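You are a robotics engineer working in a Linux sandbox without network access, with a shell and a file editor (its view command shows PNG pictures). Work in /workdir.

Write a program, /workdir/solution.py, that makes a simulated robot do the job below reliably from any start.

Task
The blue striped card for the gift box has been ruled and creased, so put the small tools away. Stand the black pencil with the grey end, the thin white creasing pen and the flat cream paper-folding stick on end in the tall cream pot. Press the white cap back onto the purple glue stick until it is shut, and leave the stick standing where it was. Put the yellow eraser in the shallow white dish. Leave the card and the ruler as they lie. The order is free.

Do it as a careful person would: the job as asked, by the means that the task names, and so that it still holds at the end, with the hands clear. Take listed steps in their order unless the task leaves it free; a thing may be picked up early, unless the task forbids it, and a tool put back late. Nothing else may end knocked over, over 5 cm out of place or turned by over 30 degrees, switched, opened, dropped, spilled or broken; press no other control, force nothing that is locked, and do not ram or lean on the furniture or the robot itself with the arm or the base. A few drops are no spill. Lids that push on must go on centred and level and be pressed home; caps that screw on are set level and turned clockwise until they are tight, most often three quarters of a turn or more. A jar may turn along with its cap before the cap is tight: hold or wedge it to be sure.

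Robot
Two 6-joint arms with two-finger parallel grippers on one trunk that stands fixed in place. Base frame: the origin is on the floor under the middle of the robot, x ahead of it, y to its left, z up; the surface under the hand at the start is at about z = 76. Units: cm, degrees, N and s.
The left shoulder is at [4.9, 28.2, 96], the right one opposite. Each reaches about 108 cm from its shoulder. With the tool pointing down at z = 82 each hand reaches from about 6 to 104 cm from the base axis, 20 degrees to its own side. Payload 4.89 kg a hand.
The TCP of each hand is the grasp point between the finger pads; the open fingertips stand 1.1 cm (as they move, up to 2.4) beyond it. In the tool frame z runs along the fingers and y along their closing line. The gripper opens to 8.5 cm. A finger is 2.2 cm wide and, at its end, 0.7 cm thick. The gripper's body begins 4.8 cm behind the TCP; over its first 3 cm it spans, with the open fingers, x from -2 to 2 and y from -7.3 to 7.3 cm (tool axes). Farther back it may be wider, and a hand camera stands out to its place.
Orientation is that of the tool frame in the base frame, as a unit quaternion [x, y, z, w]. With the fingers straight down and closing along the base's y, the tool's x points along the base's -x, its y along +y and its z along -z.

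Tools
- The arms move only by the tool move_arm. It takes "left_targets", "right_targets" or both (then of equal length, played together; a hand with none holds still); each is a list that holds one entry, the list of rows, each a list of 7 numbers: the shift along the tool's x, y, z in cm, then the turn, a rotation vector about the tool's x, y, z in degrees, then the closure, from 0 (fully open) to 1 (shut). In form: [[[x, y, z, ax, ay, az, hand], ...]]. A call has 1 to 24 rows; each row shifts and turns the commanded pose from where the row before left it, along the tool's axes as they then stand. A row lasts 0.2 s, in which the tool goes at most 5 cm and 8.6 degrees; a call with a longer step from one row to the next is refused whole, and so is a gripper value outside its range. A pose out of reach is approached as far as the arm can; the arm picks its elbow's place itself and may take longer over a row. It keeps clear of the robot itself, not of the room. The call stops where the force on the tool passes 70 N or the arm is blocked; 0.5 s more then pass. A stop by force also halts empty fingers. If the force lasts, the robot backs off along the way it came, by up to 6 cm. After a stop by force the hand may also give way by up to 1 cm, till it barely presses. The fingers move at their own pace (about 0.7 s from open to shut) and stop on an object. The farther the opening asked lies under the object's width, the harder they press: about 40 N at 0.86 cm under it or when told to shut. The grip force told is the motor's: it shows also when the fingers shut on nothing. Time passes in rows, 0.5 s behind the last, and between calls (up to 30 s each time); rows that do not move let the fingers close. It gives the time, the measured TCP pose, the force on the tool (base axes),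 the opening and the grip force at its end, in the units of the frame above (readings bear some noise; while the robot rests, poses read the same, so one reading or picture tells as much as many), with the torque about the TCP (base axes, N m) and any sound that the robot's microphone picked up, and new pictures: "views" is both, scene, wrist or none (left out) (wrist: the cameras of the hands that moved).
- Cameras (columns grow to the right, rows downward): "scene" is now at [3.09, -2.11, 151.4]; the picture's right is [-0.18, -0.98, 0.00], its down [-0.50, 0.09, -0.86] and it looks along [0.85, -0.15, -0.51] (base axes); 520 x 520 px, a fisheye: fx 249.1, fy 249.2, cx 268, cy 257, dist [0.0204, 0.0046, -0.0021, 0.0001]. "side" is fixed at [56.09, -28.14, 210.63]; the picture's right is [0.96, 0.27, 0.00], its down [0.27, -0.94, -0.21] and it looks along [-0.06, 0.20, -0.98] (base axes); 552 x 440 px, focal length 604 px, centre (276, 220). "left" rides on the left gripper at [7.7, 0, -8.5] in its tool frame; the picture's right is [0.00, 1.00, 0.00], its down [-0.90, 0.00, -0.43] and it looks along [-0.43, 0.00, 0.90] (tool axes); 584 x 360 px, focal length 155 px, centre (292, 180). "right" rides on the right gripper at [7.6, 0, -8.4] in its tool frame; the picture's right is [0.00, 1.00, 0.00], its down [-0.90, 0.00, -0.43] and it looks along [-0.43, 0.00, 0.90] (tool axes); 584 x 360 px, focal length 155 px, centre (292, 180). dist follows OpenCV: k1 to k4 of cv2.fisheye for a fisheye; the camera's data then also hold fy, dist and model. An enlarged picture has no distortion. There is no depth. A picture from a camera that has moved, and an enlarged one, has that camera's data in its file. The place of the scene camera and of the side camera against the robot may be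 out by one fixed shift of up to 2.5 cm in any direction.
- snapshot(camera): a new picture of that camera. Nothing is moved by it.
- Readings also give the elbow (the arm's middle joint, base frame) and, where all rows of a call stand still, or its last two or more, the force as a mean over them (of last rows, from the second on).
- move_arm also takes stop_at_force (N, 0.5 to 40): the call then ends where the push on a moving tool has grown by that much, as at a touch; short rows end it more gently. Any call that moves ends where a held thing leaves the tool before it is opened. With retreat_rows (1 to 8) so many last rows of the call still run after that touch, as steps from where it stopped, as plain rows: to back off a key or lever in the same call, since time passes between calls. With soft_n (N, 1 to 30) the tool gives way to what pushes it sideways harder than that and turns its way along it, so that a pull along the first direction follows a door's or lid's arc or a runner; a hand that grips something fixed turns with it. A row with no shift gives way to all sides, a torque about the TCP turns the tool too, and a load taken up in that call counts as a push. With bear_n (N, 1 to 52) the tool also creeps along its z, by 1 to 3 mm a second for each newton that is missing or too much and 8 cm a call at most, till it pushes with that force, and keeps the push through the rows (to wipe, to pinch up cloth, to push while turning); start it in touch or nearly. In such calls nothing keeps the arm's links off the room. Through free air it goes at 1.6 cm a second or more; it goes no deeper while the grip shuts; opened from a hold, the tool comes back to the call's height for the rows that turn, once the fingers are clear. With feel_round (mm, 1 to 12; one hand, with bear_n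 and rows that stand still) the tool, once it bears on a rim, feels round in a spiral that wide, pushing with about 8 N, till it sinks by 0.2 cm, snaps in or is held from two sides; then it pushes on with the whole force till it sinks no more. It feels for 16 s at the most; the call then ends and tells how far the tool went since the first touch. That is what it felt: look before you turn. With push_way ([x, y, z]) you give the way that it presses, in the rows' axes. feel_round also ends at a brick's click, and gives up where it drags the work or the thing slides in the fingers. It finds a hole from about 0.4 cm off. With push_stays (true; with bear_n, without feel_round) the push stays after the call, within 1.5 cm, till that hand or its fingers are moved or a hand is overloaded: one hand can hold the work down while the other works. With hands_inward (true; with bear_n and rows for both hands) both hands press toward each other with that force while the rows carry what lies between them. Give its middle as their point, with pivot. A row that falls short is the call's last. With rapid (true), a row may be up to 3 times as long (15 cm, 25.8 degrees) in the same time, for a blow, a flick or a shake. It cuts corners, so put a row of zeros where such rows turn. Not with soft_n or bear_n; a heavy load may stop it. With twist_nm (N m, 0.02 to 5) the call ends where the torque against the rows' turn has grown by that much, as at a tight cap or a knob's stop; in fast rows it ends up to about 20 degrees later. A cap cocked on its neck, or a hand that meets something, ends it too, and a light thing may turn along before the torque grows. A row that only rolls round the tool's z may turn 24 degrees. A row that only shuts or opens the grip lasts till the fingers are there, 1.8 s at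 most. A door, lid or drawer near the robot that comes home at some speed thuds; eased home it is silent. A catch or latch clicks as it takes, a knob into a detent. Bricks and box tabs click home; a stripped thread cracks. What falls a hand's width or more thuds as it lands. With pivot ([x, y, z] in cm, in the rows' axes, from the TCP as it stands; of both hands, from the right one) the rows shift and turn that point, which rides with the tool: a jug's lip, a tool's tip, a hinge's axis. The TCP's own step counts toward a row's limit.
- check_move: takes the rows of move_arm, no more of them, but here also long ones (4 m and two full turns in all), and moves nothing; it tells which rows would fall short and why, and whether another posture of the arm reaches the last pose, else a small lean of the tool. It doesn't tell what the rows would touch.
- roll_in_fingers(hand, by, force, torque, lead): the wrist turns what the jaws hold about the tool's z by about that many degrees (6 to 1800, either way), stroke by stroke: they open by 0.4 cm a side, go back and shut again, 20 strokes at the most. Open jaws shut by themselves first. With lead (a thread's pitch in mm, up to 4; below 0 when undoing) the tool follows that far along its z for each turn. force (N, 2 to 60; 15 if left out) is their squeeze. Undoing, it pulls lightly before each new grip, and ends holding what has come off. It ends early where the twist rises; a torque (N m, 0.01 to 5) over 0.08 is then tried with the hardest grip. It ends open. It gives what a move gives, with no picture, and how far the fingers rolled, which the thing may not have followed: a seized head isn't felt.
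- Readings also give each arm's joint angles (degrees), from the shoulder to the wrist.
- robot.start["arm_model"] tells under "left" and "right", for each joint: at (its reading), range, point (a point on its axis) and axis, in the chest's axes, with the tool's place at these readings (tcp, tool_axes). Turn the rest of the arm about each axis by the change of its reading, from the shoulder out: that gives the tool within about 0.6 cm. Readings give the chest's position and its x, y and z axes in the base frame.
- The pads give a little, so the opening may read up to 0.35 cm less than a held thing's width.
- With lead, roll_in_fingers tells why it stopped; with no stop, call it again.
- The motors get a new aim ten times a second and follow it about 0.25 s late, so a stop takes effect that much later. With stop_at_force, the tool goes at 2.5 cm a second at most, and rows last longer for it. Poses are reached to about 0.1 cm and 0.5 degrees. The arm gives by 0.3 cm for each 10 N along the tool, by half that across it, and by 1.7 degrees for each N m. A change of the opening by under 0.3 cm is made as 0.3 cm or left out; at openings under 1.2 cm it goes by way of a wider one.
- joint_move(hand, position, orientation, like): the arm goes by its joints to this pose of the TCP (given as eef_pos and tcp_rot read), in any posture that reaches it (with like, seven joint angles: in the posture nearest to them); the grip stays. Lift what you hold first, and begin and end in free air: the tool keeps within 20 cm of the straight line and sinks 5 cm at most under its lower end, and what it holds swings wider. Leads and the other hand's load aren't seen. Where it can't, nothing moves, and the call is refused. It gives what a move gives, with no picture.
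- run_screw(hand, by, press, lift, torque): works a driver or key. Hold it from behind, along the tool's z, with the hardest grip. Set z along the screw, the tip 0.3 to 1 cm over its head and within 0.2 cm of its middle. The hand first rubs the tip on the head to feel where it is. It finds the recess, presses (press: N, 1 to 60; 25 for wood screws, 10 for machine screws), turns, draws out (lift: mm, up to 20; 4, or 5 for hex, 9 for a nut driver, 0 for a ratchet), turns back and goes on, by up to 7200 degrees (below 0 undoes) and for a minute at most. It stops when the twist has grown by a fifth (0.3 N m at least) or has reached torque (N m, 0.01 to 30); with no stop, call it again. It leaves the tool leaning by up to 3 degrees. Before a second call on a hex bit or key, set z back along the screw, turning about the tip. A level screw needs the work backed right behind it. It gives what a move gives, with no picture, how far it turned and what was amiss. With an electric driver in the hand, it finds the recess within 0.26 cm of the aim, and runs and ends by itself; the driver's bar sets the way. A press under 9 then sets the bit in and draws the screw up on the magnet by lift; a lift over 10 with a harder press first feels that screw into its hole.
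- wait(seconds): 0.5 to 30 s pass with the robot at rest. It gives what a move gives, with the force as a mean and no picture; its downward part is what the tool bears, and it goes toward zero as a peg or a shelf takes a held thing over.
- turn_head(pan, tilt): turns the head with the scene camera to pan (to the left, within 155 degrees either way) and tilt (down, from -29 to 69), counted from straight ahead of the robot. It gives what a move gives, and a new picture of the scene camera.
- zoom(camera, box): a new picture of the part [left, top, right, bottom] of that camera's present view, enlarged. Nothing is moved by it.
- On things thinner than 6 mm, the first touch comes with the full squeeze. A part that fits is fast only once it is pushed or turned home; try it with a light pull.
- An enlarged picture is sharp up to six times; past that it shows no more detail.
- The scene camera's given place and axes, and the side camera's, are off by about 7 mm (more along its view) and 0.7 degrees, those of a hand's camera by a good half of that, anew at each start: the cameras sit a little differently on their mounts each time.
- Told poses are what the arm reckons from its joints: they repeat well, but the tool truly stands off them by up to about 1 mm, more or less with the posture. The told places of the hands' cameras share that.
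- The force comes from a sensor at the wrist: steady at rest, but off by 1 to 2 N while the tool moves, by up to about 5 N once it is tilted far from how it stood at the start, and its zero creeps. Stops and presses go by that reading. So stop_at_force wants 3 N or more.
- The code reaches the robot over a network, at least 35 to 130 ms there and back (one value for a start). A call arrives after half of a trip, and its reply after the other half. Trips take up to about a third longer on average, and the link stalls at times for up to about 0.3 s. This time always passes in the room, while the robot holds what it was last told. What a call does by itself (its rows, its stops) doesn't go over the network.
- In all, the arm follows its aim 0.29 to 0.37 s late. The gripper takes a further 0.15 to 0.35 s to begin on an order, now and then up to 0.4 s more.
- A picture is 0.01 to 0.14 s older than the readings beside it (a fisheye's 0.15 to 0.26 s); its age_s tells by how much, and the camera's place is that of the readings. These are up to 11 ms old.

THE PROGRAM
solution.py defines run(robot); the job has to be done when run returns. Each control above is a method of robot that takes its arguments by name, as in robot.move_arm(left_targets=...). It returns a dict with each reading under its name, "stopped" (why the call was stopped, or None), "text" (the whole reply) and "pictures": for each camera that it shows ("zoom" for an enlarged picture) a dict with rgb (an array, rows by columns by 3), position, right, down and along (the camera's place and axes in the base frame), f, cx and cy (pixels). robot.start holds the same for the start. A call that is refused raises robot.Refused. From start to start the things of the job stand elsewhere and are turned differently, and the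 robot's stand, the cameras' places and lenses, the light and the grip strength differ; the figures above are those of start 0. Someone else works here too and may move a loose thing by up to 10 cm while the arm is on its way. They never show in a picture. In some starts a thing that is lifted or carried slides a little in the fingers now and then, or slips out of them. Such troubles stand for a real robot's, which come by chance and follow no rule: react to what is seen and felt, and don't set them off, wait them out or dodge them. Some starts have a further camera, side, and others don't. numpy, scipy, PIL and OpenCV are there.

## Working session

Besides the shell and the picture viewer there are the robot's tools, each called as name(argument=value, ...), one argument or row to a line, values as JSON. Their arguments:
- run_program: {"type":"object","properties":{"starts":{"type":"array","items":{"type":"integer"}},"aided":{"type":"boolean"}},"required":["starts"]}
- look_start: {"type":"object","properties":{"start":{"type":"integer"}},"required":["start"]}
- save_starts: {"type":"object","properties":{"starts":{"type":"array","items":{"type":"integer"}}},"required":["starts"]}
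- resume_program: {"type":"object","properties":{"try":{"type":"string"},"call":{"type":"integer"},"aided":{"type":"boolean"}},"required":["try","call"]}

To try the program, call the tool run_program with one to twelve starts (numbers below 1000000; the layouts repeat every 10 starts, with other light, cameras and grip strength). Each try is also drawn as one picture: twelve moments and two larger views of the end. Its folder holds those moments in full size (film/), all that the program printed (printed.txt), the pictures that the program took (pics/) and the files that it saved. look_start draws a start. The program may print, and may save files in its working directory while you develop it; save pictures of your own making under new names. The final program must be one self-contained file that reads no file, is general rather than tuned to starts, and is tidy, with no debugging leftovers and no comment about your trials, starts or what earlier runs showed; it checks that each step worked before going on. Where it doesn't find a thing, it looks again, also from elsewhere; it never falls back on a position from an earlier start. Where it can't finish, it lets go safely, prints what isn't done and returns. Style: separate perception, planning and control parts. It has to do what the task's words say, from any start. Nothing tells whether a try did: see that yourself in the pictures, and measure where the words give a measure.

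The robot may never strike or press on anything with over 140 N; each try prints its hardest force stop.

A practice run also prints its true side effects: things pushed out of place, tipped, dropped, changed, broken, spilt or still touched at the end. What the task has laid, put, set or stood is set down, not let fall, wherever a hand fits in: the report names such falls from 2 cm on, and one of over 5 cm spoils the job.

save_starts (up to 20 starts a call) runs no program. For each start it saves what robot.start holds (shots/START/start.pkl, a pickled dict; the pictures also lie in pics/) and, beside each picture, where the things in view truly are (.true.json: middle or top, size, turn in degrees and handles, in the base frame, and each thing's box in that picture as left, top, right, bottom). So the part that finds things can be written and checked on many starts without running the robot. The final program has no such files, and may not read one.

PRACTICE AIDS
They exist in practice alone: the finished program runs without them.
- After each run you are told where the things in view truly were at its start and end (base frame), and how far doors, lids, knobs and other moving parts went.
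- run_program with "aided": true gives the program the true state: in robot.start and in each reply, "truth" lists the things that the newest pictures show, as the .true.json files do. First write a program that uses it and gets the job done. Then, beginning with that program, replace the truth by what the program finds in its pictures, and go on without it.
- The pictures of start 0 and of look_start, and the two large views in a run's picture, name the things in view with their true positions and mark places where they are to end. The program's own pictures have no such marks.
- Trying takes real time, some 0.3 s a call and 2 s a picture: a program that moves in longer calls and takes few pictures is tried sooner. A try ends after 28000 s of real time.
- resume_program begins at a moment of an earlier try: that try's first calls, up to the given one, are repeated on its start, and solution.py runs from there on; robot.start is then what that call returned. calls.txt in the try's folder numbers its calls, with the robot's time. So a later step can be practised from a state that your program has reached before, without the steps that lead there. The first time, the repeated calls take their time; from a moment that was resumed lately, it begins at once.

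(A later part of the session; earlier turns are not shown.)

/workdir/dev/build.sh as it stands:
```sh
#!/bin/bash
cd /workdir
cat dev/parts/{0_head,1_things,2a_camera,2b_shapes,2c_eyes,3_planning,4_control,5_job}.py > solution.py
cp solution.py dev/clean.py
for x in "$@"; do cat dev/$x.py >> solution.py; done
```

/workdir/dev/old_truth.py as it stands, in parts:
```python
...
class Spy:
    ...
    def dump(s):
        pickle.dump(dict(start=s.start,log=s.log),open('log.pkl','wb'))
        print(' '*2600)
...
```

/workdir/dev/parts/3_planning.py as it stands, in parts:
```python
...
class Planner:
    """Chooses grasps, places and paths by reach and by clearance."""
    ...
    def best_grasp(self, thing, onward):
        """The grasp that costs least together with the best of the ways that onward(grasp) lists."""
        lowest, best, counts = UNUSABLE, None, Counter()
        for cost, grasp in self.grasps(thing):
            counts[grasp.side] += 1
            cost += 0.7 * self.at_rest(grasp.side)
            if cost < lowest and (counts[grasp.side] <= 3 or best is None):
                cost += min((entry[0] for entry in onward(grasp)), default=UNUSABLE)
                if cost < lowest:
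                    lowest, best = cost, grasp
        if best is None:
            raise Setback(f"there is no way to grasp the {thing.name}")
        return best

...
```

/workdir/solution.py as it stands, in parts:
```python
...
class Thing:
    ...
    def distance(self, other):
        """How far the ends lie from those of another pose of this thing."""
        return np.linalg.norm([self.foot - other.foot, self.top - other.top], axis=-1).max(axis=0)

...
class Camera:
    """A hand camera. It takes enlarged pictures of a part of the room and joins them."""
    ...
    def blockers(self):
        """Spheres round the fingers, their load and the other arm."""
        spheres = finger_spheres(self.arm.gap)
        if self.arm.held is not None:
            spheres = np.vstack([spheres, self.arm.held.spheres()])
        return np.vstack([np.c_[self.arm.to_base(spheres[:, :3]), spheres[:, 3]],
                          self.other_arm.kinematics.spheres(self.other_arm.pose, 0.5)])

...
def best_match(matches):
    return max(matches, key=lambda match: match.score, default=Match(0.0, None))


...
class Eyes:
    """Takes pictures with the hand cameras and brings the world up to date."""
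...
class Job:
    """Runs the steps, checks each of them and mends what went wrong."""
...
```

```bash
cd /workdir/dev && cat parts/2b_shapes.py; cat old_truth.py core.py fake.py
```

```text
# ----------------------------------------------------------------------------
# Perception: matching shapes to a view
# ----------------------------------------------------------------------------

# A profile lists corners as (place along the axis, half width, colour up to the next corner).
# The glue stick's ends at its collar, so that it suits the stick both open and shut.
PROFILES = {
    "pencil": [(-7.55, 0, "grey"), (-7.55, 0.37, "grey"), (-5.55, 0.37, None), (-5.2, 0.37, "black"),
               (6.85, 0.37, "mirrored white"), (7.65, 0.02, None)],
    "pen": [(-6.78, 0, "white"), (-6.78, 0.37, "white"), (-6.1, 0.45, "white"), (1.88, 0.47, "rose"),
            (5.05, 0.49, "rose"), (5.07, 0.3, None), (6.1, 0.08, None), (6.8, 0.06, None)],
    "folding stick": [(-7.1, 0, "cream"), (-7.1, 0.98, "cream"), (5.68, 0.98, "cream"), (6.3, 0.77, "cream"),
                      (7.1, 0.32, "cream"), (7.15, 0, None)],
    "eraser": [(-2.27, 0.95, None), (-2.05, 1.0, "yellow"), (0.66, 0.99, "mirrored white"), (2.27, 0.95, None)],
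    "cap": [(-1.25, 0, "shaded white"), (-1.25, 0.9, "white"), (-1.25, 1.13, "mirrored white"),
            (1.15, 1.13, "white"), (1.27, 1.03, "white"), (1.27, 0, None)],
    "glue stick": [(-3.7, 1.05, "mirrored white"), (-2.53, 1.07, "purple"), (1.78, 1.08, "mirrored white"),
                   (2.06, 1.05, None)],
    "pot": [(-4.47, 3.02, "mirrored white"), (4.46, 3.2, "white"), (4.46, 2.79, "shaded white"), (4.46, 0, None)],
    "dish": [(1.82, 5.18, "white"), (1.85, 4.99, "white"), (1.85, 0, None)],
}
BOXY = ("eraser", "folding stick")
FINE = 0.04
GRID = 0.3
LIT_DEPTH = 3.0
TRIALS = 20000
RANDOM = np.random.default_rng(0)

# Edges of an open finger pad in the tool frame, with y counted from the pad's face.
PAD_OUTLINE = np.array([[(-1.05, 0.0, -2.5), (-1.03, 0.0, 0.6)], [(-0.6, 0.0, 1.08), (0.7, 0.0, 1.1)],
                        [(0.97, 0.1, 0.98), (0.97, 0.62, 0.98)], [(1.1, 0.67, 0.15), (1.1, 0.67, 0.7)],
                        [(-0.95, 0.0, -2.64), (-0.6, 0.0, -2.64)]])

Match = namedtuple("Match", "score thing")


class Shape:
    """The edges and colours that a thing shows, sampled at a spacing.

    A sample is (place along the axis, half width, angle from the side that faces the camera,
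    -1 or 1 on the outline, -1 or 1 on an end face).
    """

    def __init__(self, name, spacing):
        self.name, self.size = name, SIZES[name]
        profile = PROFILES[name]
        edges, patches = [], defaultdict(list)
        for (*first, colour), (*second, _) in zip(profile, profile[1:]):
            run = np.subtract(second, first)
            count = int(round(np.linalg.norm(run) / spacing))
            for share in (np.arange(count) + 0.5) / count:
                spot = first + share * run
                if run[0] > 0.15:
                    edges += [[(*(spot + step * run), 90 * side, side, 0) for step in (0, 0.01)] for side in (-1, 1)]
                    patches[colour] += [(*spot, angle, 0, 0) for angle in (-35, 0, 35)]
                elif self.end_at(spot[0]):
                    patches[colour] += [(*spot, angle, 0, self.end_at(spot[0])) for angle in (45, 135, 225, 315)]
        for (*_, colour_before), (along, radius, colour) in zip(profile[:1] + profile, profile):
            end = self.end_at(along)
            if radius > 0.2 and (end or colour != colour_before):
                angles = np.linspace(-180, 180, int(np.clip(2 * np.pi * radius / spacing, 8, 32)), endpoint=False)
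                edges += [[(along, radius, angle + step, 0, end) for step in (0, 1)]
                          for angle in angles if end or abs(angle) < 80]
        self.edges, self.onward = np.array(edges, np.float32).transpose(1, 0, 2)
        thirds = np.digitize(self.edges[:, 0] / self.size.length, [-1 / 6, 1 / 6])
        self.stretches = np.eye(3, dtype=np.float32)[thirds * (name in RODS)]
        self.patches = {colour: np.array(samples, np.float32) for colour, samples in patches.items() if colour}
        self.main_colour = max(self.patches, key=lambda colour: len(self.patches[colour]))

    def end_at(self, along):
        return np.sign(along) * (abs(along) > self.size.length / 2 - 0.15)

    def place(self, samples, poses, eye):
        """Where the samples lie in each pose, and whether their side and their end face the eye."""
        along, radius, angle, outline, end = samples.T
        flatness = self.size.thickness / self.size.width
        frames = np.stack([poses.axis, poses.across, np.cross(poses.axis, poses.across)], axis=1).astype(np.float32)
        beyond, beside, above = (frames @ (eye - poses.centre).astype(np.float32)[..., None]).transpose(1, 0, 2)
        above, angle = above / flatness, np.radians(angle)
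        away = np.hypot(beside, above) + 1e-6
        side_faces = away * np.where(outline, 0.7, np.cos(angle)) > radius
        if self.name in BOXY:
            beside, above = np.cbrt(np.cbrt([beside, above]))
        angle = angle + np.arctan2(above, beside) - outline * np.arcsin(np.minimum(radius / away, 1))
        cos, sin = np.cos(angle), np.sin(angle)
        if self.name in BOXY:
            radius = radius / np.maximum(np.maximum(np.abs(cos), np.abs(sin)), 0.78)
        local = np.stack([np.broadcast_to(along, cos.shape), radius * cos, radius * flatness * sin], axis=-1)
        return poses.centre[:, None] + local @ frames, side_faces, beyond * end > self.size.length / 2

    def edge_scores(self, view, poses, tolerance, exposed, least):
        points, side_faces, end_faces = self.place(self.edges, poses, view.lens.position)
        match, in_sight = view.edge_match(points, self.place(self.onward, poses, view.lens.position)[0], tolerance)
        facing = (side_faces | end_faces) & exposed(points)
        seen = (facing & in_sight).astype(np.float32)
        expected = np.maximum(np.maximum(seen.sum(axis=1), least * facing.sum(axis=1)), 0.2 * len(self.edges))
        weakest_stretch = (((match * seen) @ self.stretches + 1) / (seen @ self.stretches + 1)).min(axis=1)
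        return (match * seen).sum(axis=1) / expected * np.minimum(0.6 + weakest_stretch, 1.0)

    def colour_scores(self, view, poses, exposed):
        logs, weights = 0.0, 1e-6
        for colour, samples in self.patches.items():
            points, side_faces, end_faces = self.place(samples, poses, view.lens.position)
            match, in_sight = view.colour_match(points, colour)
            seen = np.where(samples[:, 4], end_faces, side_faces) & exposed(points) & in_sight
            count = seen.sum(axis=1)
            logs = logs + np.sqrt(count) * np.log(0.1 + 0.9 * (match * seen).sum(axis=1) / np.maximum(count, 1))
            weights = weights + np.sqrt(count)
        return np.exp(logs / weights)

    def scores(self, view, poses, tolerance, exposed=lambda points: True, least=0.6):
        """How well each pose suits the view, from 0 to 1.

        Only points that are exposed count. The score falls where under `least` of these is in sight,
        and for a rod that is seen end on.
        """
        scores = self.edge_scores(view, poses, tolerance, exposed, least) * self.colour_scores(view, poses, exposed)
        broadside = np.linalg.norm(np.cross(poses.axis, unit(view.lens.position - poses.centre)), axis=1)
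        return scores * np.minimum(broadside / 0.33, 1.0) if self.name in RODS else scores


SHAPES = {name: Shape(name, 0.35) for name in SIZES}
ROUGH_SHAPES = {name: Shape(name, np.clip(max(size) / 6, 0.8, 1.6)) for name, size in SIZES.items()}


def maximise(score, dimensions, coarse, rounds=9, count=120):
    """The best of ever closer random trials; score takes rows of unit spread and a shrinking tolerance."""
    best, spread = np.zeros(dimensions), np.eye(dimensions)
    for tolerance in np.geomspace(coarse, FINE, rounds):
        trials = RANDOM.multivariate_normal(best, spread, count)
        leaders = trials[np.argsort(-score(trials, tolerance))[:count // 8]]
        best = leaders[:count // 20].mean(axis=0)
        spread = 0.9 * (leaders - best).T @ (leaders - best) / len(leaders) + 0.15 * spread
    return best


def fit(view, guess, shifts, turns=(), pivot=None, stiffness=0.0, **sight):
    """Refine a pose by multiples of these shifts and turns; stiffness holds it near the guess."""
    moves = np.array([(*shift, 0, 0, 0) for shift in shifts] + [(0, 0, 0, *turn) for turn in turns])

    def score(trials, tolerance):
        return SHAPES[guess.name].scores(view, guess.moved(trials @ moves, pivot), tolerance, **sight)

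    best = maximise(lambda trials, tolerance: score(trials, tolerance) - stiffness * (trials ** 2).sum(axis=1),
                    len(moves), coarse=0.25, rounds=5 + len(moves), count=40 * len(moves))
    return Match(score(best[None], FINE)[0], guess.moved(best @ moves, pivot))


def best_guesses(view, poses, count, **sight):
    """The few distinct poses, out of many, that suit the view best."""
    for shapes, tolerance in ((ROUGH_SHAPES, 0.3), (SHAPES, 0.2)):
        batches = np.array_split(np.arange(len(poses.centre)), 1 + len(poses.centre) // 2000)
        scores = [shapes[poses.name].scores(view, poses[batch], tolerance, **sight) for batch in batches]
        poses = poses[np.argsort(-np.concatenate(scores))[:600]]
    guesses = []
    while len(poses.centre) and len(guesses) < count:
        guesses.append(poses[0])
        poses = poses[poses.distance(poses[0]) > 0.8 + poses.size.length / 10]
    return guesses


def best_match(matches):
    return max(matches, key=lambda match: match.score, default=Match(0.0, None))


def fit_on_desk(view, guess, spread, **sight):
    """Refine the place and heading of a thing at rest."""
    turns = [] if abs(guess.axis[2]) > 0.9 else [UP * np.degrees(spread / guess.size.length)]
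    return fit(view, guess, spread * np.eye(3)[:2], turns, **sight)


def attitudes(name):
    """The ways in which a thing may rest at the origin, the usual one first."""
    length, width, thickness = SIZES[name]
    lying, standing = Thing.along(name, thickness / 2 * UP, level(0.0)), Thing.along(name, length / 2 * UP, UP)
    if name == "cap":
        return [standing, replace(standing, axis=-UP), lying]
    if name == "eraser":
        return [lying, Thing(name, width / 2 * UP, level(0.0), UP)]
    return [standing if name in STANDING else lying]


def likely_poses(view, attitude, spots):
    """Poses of a thing at those spots whose colour allows for it."""
    if abs(attitude.axis[2]) > 0.9:
        on_desk, in_sight = view.colour_match(spots + attitude.size.length * UP, "desk")
        spots = spots[in_sight & (on_desk < 0.9)]
        return attitude.moved(np.c_[spots, np.zeros_like(spots)])
    match, in_sight = view.colour_match(spots + attitude.centre, SHAPES[attitude.name].main_colour)
    spots = spots[in_sight & (match > 0.4) & (view.colour_match(spots + attitude.centre, "desk")[0] < 0.9)]
    headings = int(np.clip(40000 / max(len(spots), 1), 8, 40))
    yaws = 360.0 * (np.arange(headings) + RANDOM.random((len(spots), 1))).ravel() / headings
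    return attitude.moved(np.c_[np.repeat(spots, headings, axis=0), np.outer(yaws, UP)])


def openness(view, thing):
    """The share of a thing's surroundings that is bare desk or card."""
    bare, in_sight = view.colour_match(thing.surroundings(0.9), "bare")
    return (bare * in_sight).sum() / max(in_sight.sum(), 1)


def search_desk(view, name, spots, **sight):
    """The likeliest matches of a thing at rest on one of these spots."""
    matches = []
    for rank, attitude in enumerate(attitudes(name)):
        for guess in best_guesses(view, likely_poses(view, attitude, spots), 2 if rank else 4, **sight):
            score, thing = fit_on_desk(view, guess, 0.4, **sight)
            in_dish = thing.centre[2] > DESK + attitude.centre[2] + DISH_FLOOR / 2
            score *= (0.88 if rank else 1.0) * min(0.6 + in_dish + openness(view, thing), 1.0)
            matches.append(Match(score, thing))
    return matches


def search_pot(view, rod, pot):
    """The best match of a rod that leans in the pot, the same way up as it was and not far from there."""
    def exposed(points):
        to_eye, depth = view.lens.position - points, pot.top[2] - points[..., 2:]
        at_rim = points + to_eye * depth / np.maximum(to_eye[..., 2:], 0.1) - pot.top
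        return depth[..., 0] < LIT_DEPTH * (np.linalg.norm(at_rim, axis=-1) < POT_BORE)

    def directions():
        return level(RANDOM.uniform(0, 360, TRIALS))

    def near_wall():
        return (POT_BORE - 0.3 - RANDOM.exponential(0.2, (TRIALS, 1))) * directions()

    feet = pot.foot + POT_FLOOR * UP + near_wall()
    ways = unit(pot.top + near_wall() - feet)
    poses = Thing(rod.name, feet + ways * rod.size.length / 2, np.copysign(1, rod.axis[2]) * ways,
                  unit(np.cross(ways, directions())))
    nearest = poses[np.argsort(poses.distance(rod))[:TRIALS // 50]]
    guesses = best_guesses(view, nearest, 1, exposed=exposed) + best_guesses(view, poses, 3, exposed=exposed)
    matches = [fit(view, guess, 0.15 * np.eye(3)[:2], [*np.eye(3)[:2], 12 * guess.axis], stiffness=0.003,
                   exposed=exposed) for guess in guesses]
    return max(matches, key=lambda match: match.score - 0.04 * min(match.thing.distance(rod), 5.0))


def fit_on_stick(view, stick):
    """The best match of the cap on the glue stick, at any depth."""
    caps = [Thing.along("cap", stick.top + (SIZES["cap"].length / 2 - depth) * UP, UP)
            for depth in np.linspace(0.0, CAP_TRAVEL, 3)]
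    return best_match(fit(view, cap, np.diag([0.03, 0.03, 0.5]), stiffness=0.01) for cap in caps)


def fit_in_hand(view, arm):
    """The best match of the held thing, which may have slid and swung between the pads."""
    guess, y = arm.load, arm.axes[:, 1]
    grip, swing = arm.to_base([0, 0, FINGERTIP - 0.5]), np.degrees(0.1 / guess.size.length)
    slides = np.array([0.3 * guess.axis, 0.12 * np.cross(y, guess.axis), 0.1 * y])
    freedom = dict(shifts=slides, turns=[swing * np.cross(y, guess.axis), 3.0 * y], pivot=grip, stiffness=0.004)
    slips = RANDOM.normal(size=(TRIALS, 3)) * RANDOM.uniform(0.3, 3.0, (TRIALS, 1))
    poses = guess.moved(np.c_[slips[:, :2] @ slides[:2], np.outer(7.0 * slips[:, 2], y)], grip)
    near, far = (fit(view, pose, **freedom) for pose in [guess, *best_guesses(view, poses, 1)])
    return far if far.score > near.score + 0.02 + 0.05 * min(far.thing.distance(near.thing), 3.0) else near


def mount_error(view, arm):
    """How far a hand camera sits off its told place, in the tool frame, as the open pads show."""
    lines = np.concatenate([(PAD_OUTLINE + [0, arm.gap / 2, 0]) * [1, side, 1] for side in (-1, 1)])
    points = np.linspace(lines[:, 0], lines[:, 1], 13)
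    points, onward = points[:-1].reshape(-1, 3), points[1:].reshape(-1, 3)

    def score(errors, tolerance):
        match, _ = view.edge_match(*(arm.to_base(p - errors[:, None]) for p in (points, onward)), tolerance)
        return match.mean(axis=1)

    trials = RANDOM.normal(0, 0.55, (TRIALS, 3))
    rough = trials[np.argmax(score(trials, 0.08))]
    return rough + 0.08 * maximise(lambda steps, tolerance: score(rough + 0.08 * steps, tolerance / 2), 3, 0.15)


import pickle
NAMES={'graphite pencil':'pencil','creasing pen':'pen','paper burnisher':'folding stick','eraser':'eraser','glue stick cap':'cap','glue stick':'glue stick','brush pot':'pot','bead dish':'dish'}
View=namedtuple('View','rgb lens')
class Spy:
    def __init__(s,robot):
        s.r=robot; s.start=robot.start; s.Refused=robot.Refused; s.T={}; s.fresh=set(); s.log=[]; s.note(robot.start); s.last=robot.start; s.n=0
    def note(s,r):
        for t in r.get('truth',[]):
            if t['name'] in NAMES: s.T[NAMES[t['name']]]=t; s.fresh.add(NAMES[t['name']])
    def __getattr__(s,k):
        def f(**kw):
            r=getattr(s.r,k)(**kw); s.n+=1
            if 'left_eef_pos' in r: s.last=r; s.fresh=set()
            s.note(r)
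            if 'heard' in r['text']: print('  [',[l for l in r['text'].splitlines() if 'heard' in l],r.get('clock'),']')
            return r
        return f
    def dump(s):
        pickle.dump(dict(start=s.start,log=s.log),open('log.pkl','wb'))
        print(' '*2600)
def from_truth(n,t):
    if n in('pot','dish','glue stick','cap'): ax=UP.copy()
    else:
        L=SIZES[n]; h=t['foot_top_z'][1]-t['foot_top_z'][0]
        el=0 if h<L.width+0.25 else np.arcsin(min(1,h/np.hypot(L.length,L.thickness*0.7)))-np.arctan2(L.thickness*0.7,L.length)
        ax=level(t['yaw'])*np.cos(el)+UP*np.sin(el)
    return Thing.along(n,t['centre'],ax)
class Eyes:
    def __init__(s,robot,world,arms):
        s.robot,s.world,s.arms=robot,world,arms; s.cameras={k:Camera(robot,a) for k,a in arms.items()}; s.first=True
    def shot(s,arm,pts,tag,tiles=(1,1)):
        v=s.cameras[arm.side].look(pts,tiles); R=s.robot
        R.log.append(dict(tag=tag,side=arm.side,png=cv2.imencode('.png',v.rgb)[1],lens=vars(v.lens),truth=dict(R.T),fresh=set(R.fresh),call=R.n,clock=R.last['clock'],
            tool=(arm.position,arm.axes,arm.gap),held=arm.held and vars(arm.held),world={n:vars(t) for n,t in s.world.things.items()}))
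    def calibrate(s,arm):
        s.shot(arm,arm.position+np.array(list(itertools.product((-1.3,1.3),(-5.6,5.6),(-2.8,1.5))))@arm.axes.T,('calib',))
    def truth(s,n):
        t=from_truth(n,s.robot.T[n]); pot=np.array(s.robot.T['pot']['centre'])
        if n in RODS and t.centre[2]>80:
            a=t.axis.copy()
            if (t.centre-pot)[:2]@a[:2]<0: a[2]*=-1
            return Thing.along(n,t.centre,a)
        return t
    def survey(s):
        for k,a in s.arms.items():
            ys=(-58,30) if k=='right' else (-30,58)
            s.shot(a,np.array([[x,y,76] for x in(33,102) for y in ys]),('survey',),(3,2))
        for n in s.robot.T: s.world.things[n]=s.truth(n)
        if s.first: s.world.right_edge=s.robot.T['cap']['centre'][1]-65-6; s.first=False
    def box(s,t,r):
        return np.array([e+(r+t.size.width/2)*level(a) for e in(t.foot,t.top) for a in range(0,360,45)])
    def check(s,names=STANDING):
        moved=False
        for n in names:
            old=s.world.things[n]
            for k,c in s.cameras.items():
                if c.faces(old.centre) and (c.arm.pose[2]<120 or n==names[0] or np.random.rand()<0.4): s.shot(c.arm,s.box(old,11),('check',n))
            new=s.truth(n)
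            if np.linalg.norm(new.centre-old.centre)>0.25:
                print('  !! moved',n,old.centre,new.centre,s.robot.last['clock'],[a.position for a in s.arms.values()]); s.world.things[n]=new; moved=True
        return moved
    def measure(s,arm,n):
        old=s.world.things[n]
        s.shot(arm,s.box(old,1.5),('measure',n)); new=s.truth(n)
        if np.linalg.norm(new.centre-old.centre)>1.5 or n not in s.robot.fresh:
            print('  not at its place',n,s.robot.last['clock']); s.check([n]); return None
        s.world.things[n]=new; return new
    def contents(s,arm):
        p=s.world.things['pot']
        for a in s.arms.values():
            s.shot(a,np.array([p.top+h*UP+6*level(a) for a in range(0,360,45) for h in(0,7)]+[p.foot]),('contents',a is arm))
        for n in RODS:
            if n in s.robot.fresh and (arm.held is None or arm.held.name!=n): s.world.things[n]=s.truth(n)
    def in_hand(s,arm):
        h=arm.held; w=h.in_base(arm.position,arm.axes)
        s.shot(arm,s.box(w,1.5),('held',h.name)); T=s.robot.T[h.name]
        c=(np.array(T['centre'])-arm.position)@arm.axes
        if np.linalg.norm(c-h.centre)<0.25: return h
        print('    slid',(c-h.centre).round(2),T['tilt'],arm.gap)
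        if h.name in RODS:
            a=unit((c-[-0.5,0,2.2])*[1,0,1])*np.sign(h.axis[0]); return Thing(h.name,c*[1,0,1],a,h.across)
        return Thing(h.name,c*[1,0,1],h.axis,h.across)

import sys,time; sys.path[:0]=['/workdir','/workdir/dev']
from common import *
exec(''.join(open(f'/workdir/dev/parts/{n}.py').read() for n in('0_head','1_things','2a_camera','2b_shapes','2c_eyes')))
cv2.setNumThreads(1)
NAMES={'graphite pencil':'pencil','creasing pen':'pen','paper burnisher':'folding stick','eraser':'eraser','glue stick cap':'cap','glue stick':'glue stick','brush pot':'pot','bead dish':'dish'}
def from_truth(n,t):
    if n in('pot','dish','glue stick','cap'): ax=UP.copy()
    else:
        L=SIZES[n]; h=t['foot_top_z'][1]-t['foot_top_z'][0]
        el=0 if h<L.width+0.25 else np.arcsin(min(1,h/np.hypot(L.length,L.thickness*0.7)))-np.arctan2(L.thickness*0.7,L.length)
        ax=level(t['yaw'])*np.cos(el)+UP*np.sin(el)
    return Thing.along(n,t['centre'],ax)
MOUNTS=pickle.load(open('/workdir/dev/mounts.pkl','rb'))
class FakeArm:
    def __init__(s,e): s.position,s.axes,s.gap=e['tool']; s.held=e['held'] and Thing(**e['held']); s.side=e['side']
    def to_base(s,p): return s.position+np.array(p)@s.axes.T
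    load=property(lambda s:s.held.in_base(s.position,s.axes))
def corrected(e,m):
    m=np.r_[m,0,0,0][:6]; L=Pinhole(**e['lens']); A=e['tool'][1]
    return replace(L,position=L.position+A@m[:3],axes=L.axes@A@Rotation.from_rotvec(m[3:],degrees=True).as_matrix().T@A.T)
def view_of(e,m=None,past=True):
    if 'blockers' in e: return View(rgb(e),Pinhole(**e['lens']),e['blockers'])
    from types import SimpleNamespace as N
    c=Camera.__new__(Camera); c.arm=FakeArm(e); c.other_arm=N(pose=0,kinematics=N(spheres=lambda *a:np.zeros((0,4))))
    return View(rgb(e),corrected(e,m),c.blockers() if past else ())
def on_desk(e,n):
    t=e['truth'].get(n)
    return t and n in e['fresh'] and t['foot_top_z'][0]<76.15 and not (e['held'] and e['held']['name']==n) and (n!='cap' or t['tilt']<5)
def capped(e): return e['truth']['cap']['centre'][2]>82 and not (e['held'] and e['held']['name']=='cap')
def draw(view,t,im=None,col=(0,255,0)):
    im=view.rgb.copy() if im is None else im
    if t is None: return im
    S=SHAPES[t.name]; pts,a,b=S.place(S.edges,t[None],view.lens.position)
    for p in view.lens.project(pts)[a|b]: cv2.circle(im,(int(p[0]),int(p[1])),1,col,-1)
    return im
def pad_errors(L):
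    C=[e for e in L['log'] if e['tag'][0]=='calib'][-2:]
    return {e['side']:mount_error(View(rgb(e),Pinhole(**e['lens'])),FakeArm(e)) for e in C}
def attitude(n):
    s=SIZES[n]
    return Thing.along(n,s.length/2*UP,UP) if n in STANDING+('cap',) else Thing.along(n,s.thickness/2*UP,level(0.))
import sys,time,io,contextlib; sys.path[:0]=['/workdir/dev']
from common import load
import clean as S
from clean import *
START=load(0)[0]
class Robot:
    class Refused(Exception): pass
    def __init__(s): s.start=START; s.r={k:v for k,v in START.items() if k!='pictures'}; s.r.update(stopped=None,text=''); s.t=0; s.swings=0
    def move_arm(s,left_targets=None,right_targets=None,**kw):
        k='left' if left_targets else 'right'; rows=(left_targets or right_targets)[0]; r=s.r=dict(s.r); assert len(rows)<=24
        p=np.array(r[k+'_eef_pos']); R=Rotation.from_quat(r[k+'_tcp_rot'])
        for w in rows:
            assert np.linalg.norm(w[:3])<=5 and np.linalg.norm(w[3:6])<=8.6
            p=p+R.apply(w[:3]); R=R*Rotation.from_rotvec(w[3:6],degrees=True)
        s.t+=0.2*len(rows)+0.6; r[k+'_eef_pos']=p; r[k+'_tcp_rot']=R.as_quat(); r[k+'_finger_gap']=8.5*(1-w[6]) if w[6]<1 else s.job.grasp.held.extent(CLOSING); r['text']='heard: snap' if np.random.rand()<.7 else ''
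        return r
    def joint_move(s,hand,position,orientation,like):
        s.swings+=1; r=s.r=dict(s.r); r[hand+'_eef_pos']=position; r[hand+'_tcp_rot']=orientation; return r
class FEyes:
    def __init__(s,robot,world,arms): s.w=world; s.T=robot.T
    def calibrate(s): pass
    def survey(s):
        s.w.corner=np.array([30,-60.])
        for n in s.w.missing(): s.w.things[n]=s.T[n]
    def track(s,n): return 0.
    def measure(s,a,n): return 0.
    def measure_held(s,a): pass
    def contents(s,a,h):
        if h=='pot':
            for n in RODS:
                if s.w.at_home(n):
                    t=s.w[n]; p=s.w['pot']; sg=np.sign(t.axis[2]); up=t.axis*sg; f=t.centre-up*t.size.length/2; f[2]=DESK+.45; m=f+up*8.55/up[2]; d=unit(up*[1,1,0])
                    while np.linalg.norm((m-p.top)[:2])<2.28: m=m+0.03*d
                    up=unit(m-f); s.w.things[n]=Thing(n,f+up*t.size.length/2,up*sg,t.across)
        return [n for n in HOMES if s.w.at_home(n)]
S.Eyes=FEyes
def layout(seed,sep):
    g=np.random.default_rng(seed); T={}
    for n in (*STANDING,*HOMES):
        while 1:
            A=attitudes(n); a=A[0] if g.random()<.75 else A[g.integers(len(A))]
            t=a.moved(np.r_[g.uniform(37,92),g.uniform(-45,38),DESK,0,0,g.uniform(0,360)]); P=np.linspace(t.foot,t.top,12)
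            if all(np.linalg.norm((P[:,None]-np.linspace(o.foot,o.top,12))[...,:2],axis=-1).min()>sep+(t.size.width+o.size.width)/2 for o in T.values()): T[n]=t; break
    return T
def one(seed):
    r=Robot(); r.T=layout(seed,1.5); j=r.job=S.Job(r); o=io.StringIO(); t0=time.process_time()
    with contextlib.redirect_stdout(o): left=j.run()
    return r,j,left,o.getvalue(),time.process_time()-t0
if __name__=='__main__':
    S.ROUNDS=1; ts=[]
    for seed in (range(*map(int,sys.argv[1].split(':'))) if ':' in sys.argv[1] else map(int,sys.argv[1:])):
        r,j,left,o,dt=one(seed); ts.append((r.t,dt))
        if o or left or r.swings: print(seed,'LEFT',[(n,r.T[n].centre[:2].round(0).tolist(),round(r.T[n].axis[2]),r.T[HOMES[n]].centre[:2].round(0).tolist()) for n in left],'swings',r.swings,dict(Counter(l[17:] for l in o.splitlines())))
    print(len(ts),np.mean(ts,0),np.max(ts,0))
```

```bash
cd /workdir/dev && sed -i 's/raise Setback(f"there is no way to grasp the {thing.name}")/raise NoGrasp(f"there is no way to grasp the {thing.name}")/' parts/3_planning.py && cat common.py && cat > spy.py <<'EOF'


import pickle, time, traceback, functools
NAMES={'graphite pencil':'pencil','creasing pen':'pen','paper burnisher':'folding stick','eraser':'eraser','glue stick cap':'cap','glue stick':'glue stick','brush pot':'pot','bead dish':'dish'}
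np.set_printoptions(precision=2,suppress=True,linewidth=200)
class Spy:
    def __init__(s,robot):
        s.r=robot; s.start=robot.start; s.Refused=robot.Refused; s.T={}; s.fresh=set(); s.log=[]; s.note(robot.start); s.last=robot.start; s.n=0; s.stack=[]
    def note(s,r):
        for t in r.get('truth',[]):
            if t['name'] in NAMES: s.T[NAMES[t['name']]]=t; s.fresh.add(NAMES[t['name']])
    def say(s,*a): print(f"{s.n:4d} {s.last.get('clock',0):6.1f}",' '*len(s.stack),*a)
    def __getattr__(s,k):
        def f(**kw):
            r=getattr(s.r,k)(**kw); s.n+=1
            if 'left_eef_pos' in r: s.last=r; s.fresh=set()
            s.note(r)
            if 'heard' in r['text']: s.say('HEARD',[l for l in r['text'].splitlines() if 'heard' in l])
            if r.get('stopped'):
                side='left' if 'left_targets' in kw else 'right'
                s.say('stop:',r['stopped'][:60],np.array(r[side+'_eef_pos']),np.array(r[side+'_wrist_force']))
            if k=='joint_move': s.say('JOINT MOVE')
            return r
        return f
    def err(s,t):
        if t is None or t.name not in s.T: return ''
        e=t.centre-s.T[t.name]['centre']
        return f"err{'' if t.name in s.fresh else '(stale)'} {e}"+(' BIGERR' if np.linalg.norm(e)>1.5 and t.name in s.fresh else '')
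SPY=None
def show(v):
    if isinstance(v,Arm): return v.side
    if isinstance(v,Thing): return f"<{v.name} {v.centre} {v.axis} {SPY.err(v)}>"
    if isinstance(v,Match): return f"{v.score:.2f} {show(v.thing)}"
    if isinstance(v,(float,np.floating)): return f"{v:.2f}"
    if isinstance(v,Grasp): return f"{v.side} {v.pose} gap {v.gap:.1f}"
    if isinstance(v,np.ndarray): return str(v) if v.size<8 else ''
    if isinstance(v,(str,bool,np.bool_,int,Insertion)) or v is None: return str(v)
    if isinstance(v,list) and all(isinstance(x,str) for x in v): return str(v)
    return ''
def traced(f,enter=False,args=True):
    @functools.wraps(f)
    def g(*a,**k):
        head=f.__name__+' '+(' '.join(filter(None,map(show,a))) if args else '')
        if enter: SPY.say(head)
        SPY.stack.append((f.__name__,*[x for x in a if isinstance(x,str)])); t=time.process_time()
        try: r=f(*a,**k)
        finally: SPY.stack.pop()
        if not enter: SPY.say(head,'->',show(r),f"({time.process_time()-t:.1f}s)")
        return r
    return g
for n in 'take_stock inspect pick leave confirm recover bring_out stand_in_pot put_in_dish fit_cap press_cap go'.split(): setattr(Job,n,traced(getattr(Job,n),True))
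for n in 'track measure contents scan search'.split(): setattr(Eyes,n,traced(getattr(Eyes,n)))
Eyes.find_near=traced(Eyes.find_near,args=False); Planner.best_grasp=traced(Planner.best_grasp,args=False)
for n in 'fit_in_hand fit_on_stick search_pot desk_corner mount_error'.split(): globals()[n]=traced(globals()[n],args=False)
_sd=search_desk
def search_desk(view,name,*a,**k):
    r=_sd(view,name,*a,**k)
    if SPY.stack[-1][0]!='find_near':
        r2=sorted(r,key=lambda m:-m.score); SPY.say('best',show(best_match(r)),'next',[round(float(m.score),2) for m in r2[1:] if m.thing.distance(r2[0].thing)>2][:1])
    return r
_look=Camera.look
def look(c,*a,**k):
    v=_look(c,*a,**k); arm=c.arm; R=SPY
    R.log.append(dict(tag=R.stack[-1] if R.stack else ('calib',),side=arm.side,png=cv2.imencode('.jpg',v.rgb,[cv2.IMWRITE_JPEG_QUALITY,98,cv2.IMWRITE_JPEG_SAMPLING_FACTOR,cv2.IMWRITE_JPEG_SAMPLING_FACTOR_444])[1],lens=vars(v.lens),blockers=c.blockers() if k.get('past_hand',True) else (),truth=dict(R.T),fresh=set(R.fresh),call=R.n,clock=R.last['clock'],
        tool=(arm.position,arm.axes,arm.gap),held=arm.held and vars(arm.held),corner=R.job.world.corner,clutter=R.job.world.clutter.astype('f2'),world={n:vars(t) for n,t in R.job.world.things.items()}))
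    return v
Camera.look=look
_init=Job.__init__
def init(s,robot): _init(s,robot); robot.job=s
Job.__init__=init
_run=run
def run(robot):
    global SPY
    SPY=Spy(robot)
    try: _run(SPY)
    except Exception: print('CRASH',traceback.format_exc())
    SPY.say('END cpu',round(time.process_time()))
    pickle.dump(dict(start=SPY.start,log=SPY.log),open('log.pkl','wb'))
    print(' '*2600)
EOF
./build.sh spy && python -c "import ast;ast.parse(open('/workdir/solution.py').read())"; df -h /workdir | tail -1; du -sh /workdir/runs; cd /workdir; git -C dev status --short | head -3
```

```text
import pickle, json, glob, numpy as np
def load(i):
    s=pickle.load(open(f'/workdir/shots/{i}/start.pkl','rb'))
    T={}
    for f in sorted(glob.glob(f'/workdir/shots/{i}/pics/*.true.json')):
        for t in json.load(open(f))['things']:
            T[(t['name'],tuple(t['centre']))]=t
    return s,list(T.values())
import cv2
def logs(pat='01[1-9]*'):
    for d in sorted(glob.glob(f'/workdir/runs/{pat}')):
        try: L=pickle.load(open(d+'/log.pkl','rb'))
        except Exception: continue
        for i,e in enumerate(L['log']): e['id']=d.split('/')[-1].replace('start','')+f':{i}'
        yield d.split('/')[-1],L
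def rgb(e): return cv2.imdecode(e['png'],1)
def entry(id):
    r,i=id.split(':'); a,b=r.split('_')
    L=next(logs(f'{a}_start{b}'))[1]; return L['log'][int(i)],L
def montage(ims,cols,w,out='/workdir/dev/a.png',labels=None,h=None):
    h=h or int(w*ims[0].shape[0]/ims[0].shape[1]); M=np.zeros((-(-len(ims)//cols)*h,cols*w,3),np.uint8)
    for k,im in enumerate(ims):
        sc=min(w/im.shape[1],h/im.shape[0])
        im=cv2.resize(im,(int(im.shape[1]*sc),int(im.shape[0]*sc)),interpolation=cv2.INTER_AREA if sc<1 else cv2.INTER_CUBIC)
        if labels: cv2.putText(im,labels[k],(3,12),0,0.42,(0,0,0),3);cv2.putText(im,labels[k],(3,12),0,0.42,(255,255,0),1)
        M[k//cols*h:k//cols*h+im.shape[0],k%cols*w:k%cols*w+im.shape[1]]=im
    cv2.imwrite(out,M[...,::-1])
/dev/vda        252G  2.7G   79G   4% /
1.2G	/workdir/runsbash: git: command not found
```

run_program(
  starts=[120,121],
  aided=true,
)

```text
start 120: the program ran to its end; ended at 306 s after 207 calls; force stops 0; side effects: none; picture: runs/013_start120/film.png
truly, at the start (base frame, cm): graphite pencil middle [72.1, 27.5, 76.4], turned -134.0 degrees; brush pot middle [47.7, 2.2, 80.5], turned -115.0 degrees; creasing pen middle [81.0, -9.4, 76.5], turned -104.0 degrees; paper burnisher middle [70.7, -11.5, 76.3], turned 72.0 degrees; glue stick middle [40.9, -3.5, 79.7], turned 127.0 degrees; eraser middle [66.6, 2.6, 76.5], turned -148.0 degrees; bead dish middle [51.9, -30.7, 77.9], turned 5.0 degrees; glue stick cap middle [48.0, 10.0, 77.2], turned -90.0 degrees; gift tag middle [67.0, -26.0, 76.0], its own corners [[62.3, -23.4, 76.0], [62.8, -29.4, 76.0], [71.7, -28.6, 76.0], [71.2, -22.6, 76.0]], 100% lying open; gift tag middle [66.5, -35.5, 76.0], its own corners [[62.4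, -32.0, 76.0], [61.7, -37.9, 76.0], [70.6, -39.0, 76.0], [71.3, -33.1, 76.0]], 100% lying open; star stamp middle [79.0, -38.0, 79.0], turned -98.0 degrees; ink pad lid middle [67.4, -48.0, 77.7], turned to -0.0 degrees (shut 0.0, open 150.0); striped card middle [77.5, 20.4, 76.0], its own corners [[62.5, 31.4, 76.0], [62.3, 10.0, 76.0], [92.0, 9.6, 76.0], [92.2, 31.1, 76.0]], 100% lying open; ink pad middle [67.5, -48.0, 76.7], turned -90.0 degrees; wooden star middle [82.4, -28.0, 76.2], turned -90.0 degrees; bonbon charm middle [70.4, 39.0, 76.3], turned -117.0 degrees
truly, at the end (base frame, cm): graphite pencil middle [48.4, 0.5, 83.4], turned 168.0 degrees; brush pot middle [47.7, 2.2, 80.5], turned -115.0 degrees; creasing pen middle [49.2, 3.2, 82.9], turned 159.0 degrees; paper burnisher middle [48.7, 1.8, 82.8], turned 165.0 degrees; glue stick middle [40.9, -3.5, 79.7], turned 129.0 degrees; eraser middle [52.2, -30.6, 77.2], turned -150.0 degrees; bead dish middle [51.9, -30.7, 77.9], turned 5.0 degrees
truly, parts that move: ink pad lid turns from 0 (shut) to 150 (open) degrees: -0 at the start, -0 to -0 on the way, -0 at the end

start 121: the program ran to its end; ended at 402 s after 300 calls; force stops 0; side effects: glue stick tipped; glue stick/cap tipped; glue stick was pushed out of place; picture: runs/013_start121/film.png
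truly, at the start (base frame, cm): graphite pencil middle [89.7, 9.3, 76.4], turned -60.0 degrees; brush pot middle [50.3, -13.2, 80.5], turned -79.0 degrees; creasing pen middle [75.2, -10.0, 76.5], turned 127.0 degrees; paper burnisher middle [77.6, -24.3, 76.3], turned 95.0 degrees; glue stick middle [43.4, -2.5, 79.7], turned -59.0 degrees; eraser middle [71.6, -28.5, 76.5], turned -144.0 degrees; bead dish middle [55.9, -41.8, 77.9], turned -54.0 degrees; gift tag middle [66.5, -45.5, 76.0], its own corners [[62.4, -42.0, 76.0], [61.7, -47.9, 76.0], [70.6, -49.0, 76.0], [71.3, -43.1, 76.0]], 100% lying open; gift tag middle [67.0, -36.0, 76.0], its own corners [[62.3, -33.4, 76.0], [62.8, -39.4, 76.0], [71.7, -38.6, 76.0], [71.2, -32.6, 76.0]], 100% lying open; glue stick cap middle [48.0, 0.0, 77.2], turned -90.0 degrees; ink pad lid middle [67.4, -58.0, 77.7], turned to -0.0 degrees (shut 0.0, open 150.0); ink pad middle [67.5, -58.0, 76.7], turned -90.0 degrees; star stamp middle [79.0, -48.0, 79.0], turned -98.0 degrees; wooden star middle [82.4, -38.0, 76.2], turned -90.0 degrees; striped card middle [77.5, 10.5, 76.0], its own corners [[62.5, 21.4, 76.0], [62.3, 0.0, 76.0], [92.0, -0.4, 76.0], [92.2, 21.1, 76.0]], 100% lying open; bonbon charm middle [70.4, 29.0, 76.3], turned -117.0 degrees
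truly, at the end (base frame, cm): graphite pencil middle [52.4, -13.3, 83.7], turned 134.0 degrees; brush pot middle [50.3, -13.2, 80.5], turned -79.0 degrees; creasing pen middle [50.1, -15.2, 83.0], turned 142.0 degrees; paper burnisher middle [51.1, -13.9, 82.9], turned 135.0 degrees; glue stick middle [46.3, -0.1, 77.0], turned -51.0 degrees; eraser middle [55.6, -41.5, 77.2], turned -150.0 degrees; bead dish middle [55.9, -41.8, 77.9], turned -54.0 degrees
truly, parts that move: ink pad lid turns from 0 (shut) to 150 (open) degrees: -0 at the start, -0 to -0 on the way, -0 at the end
```

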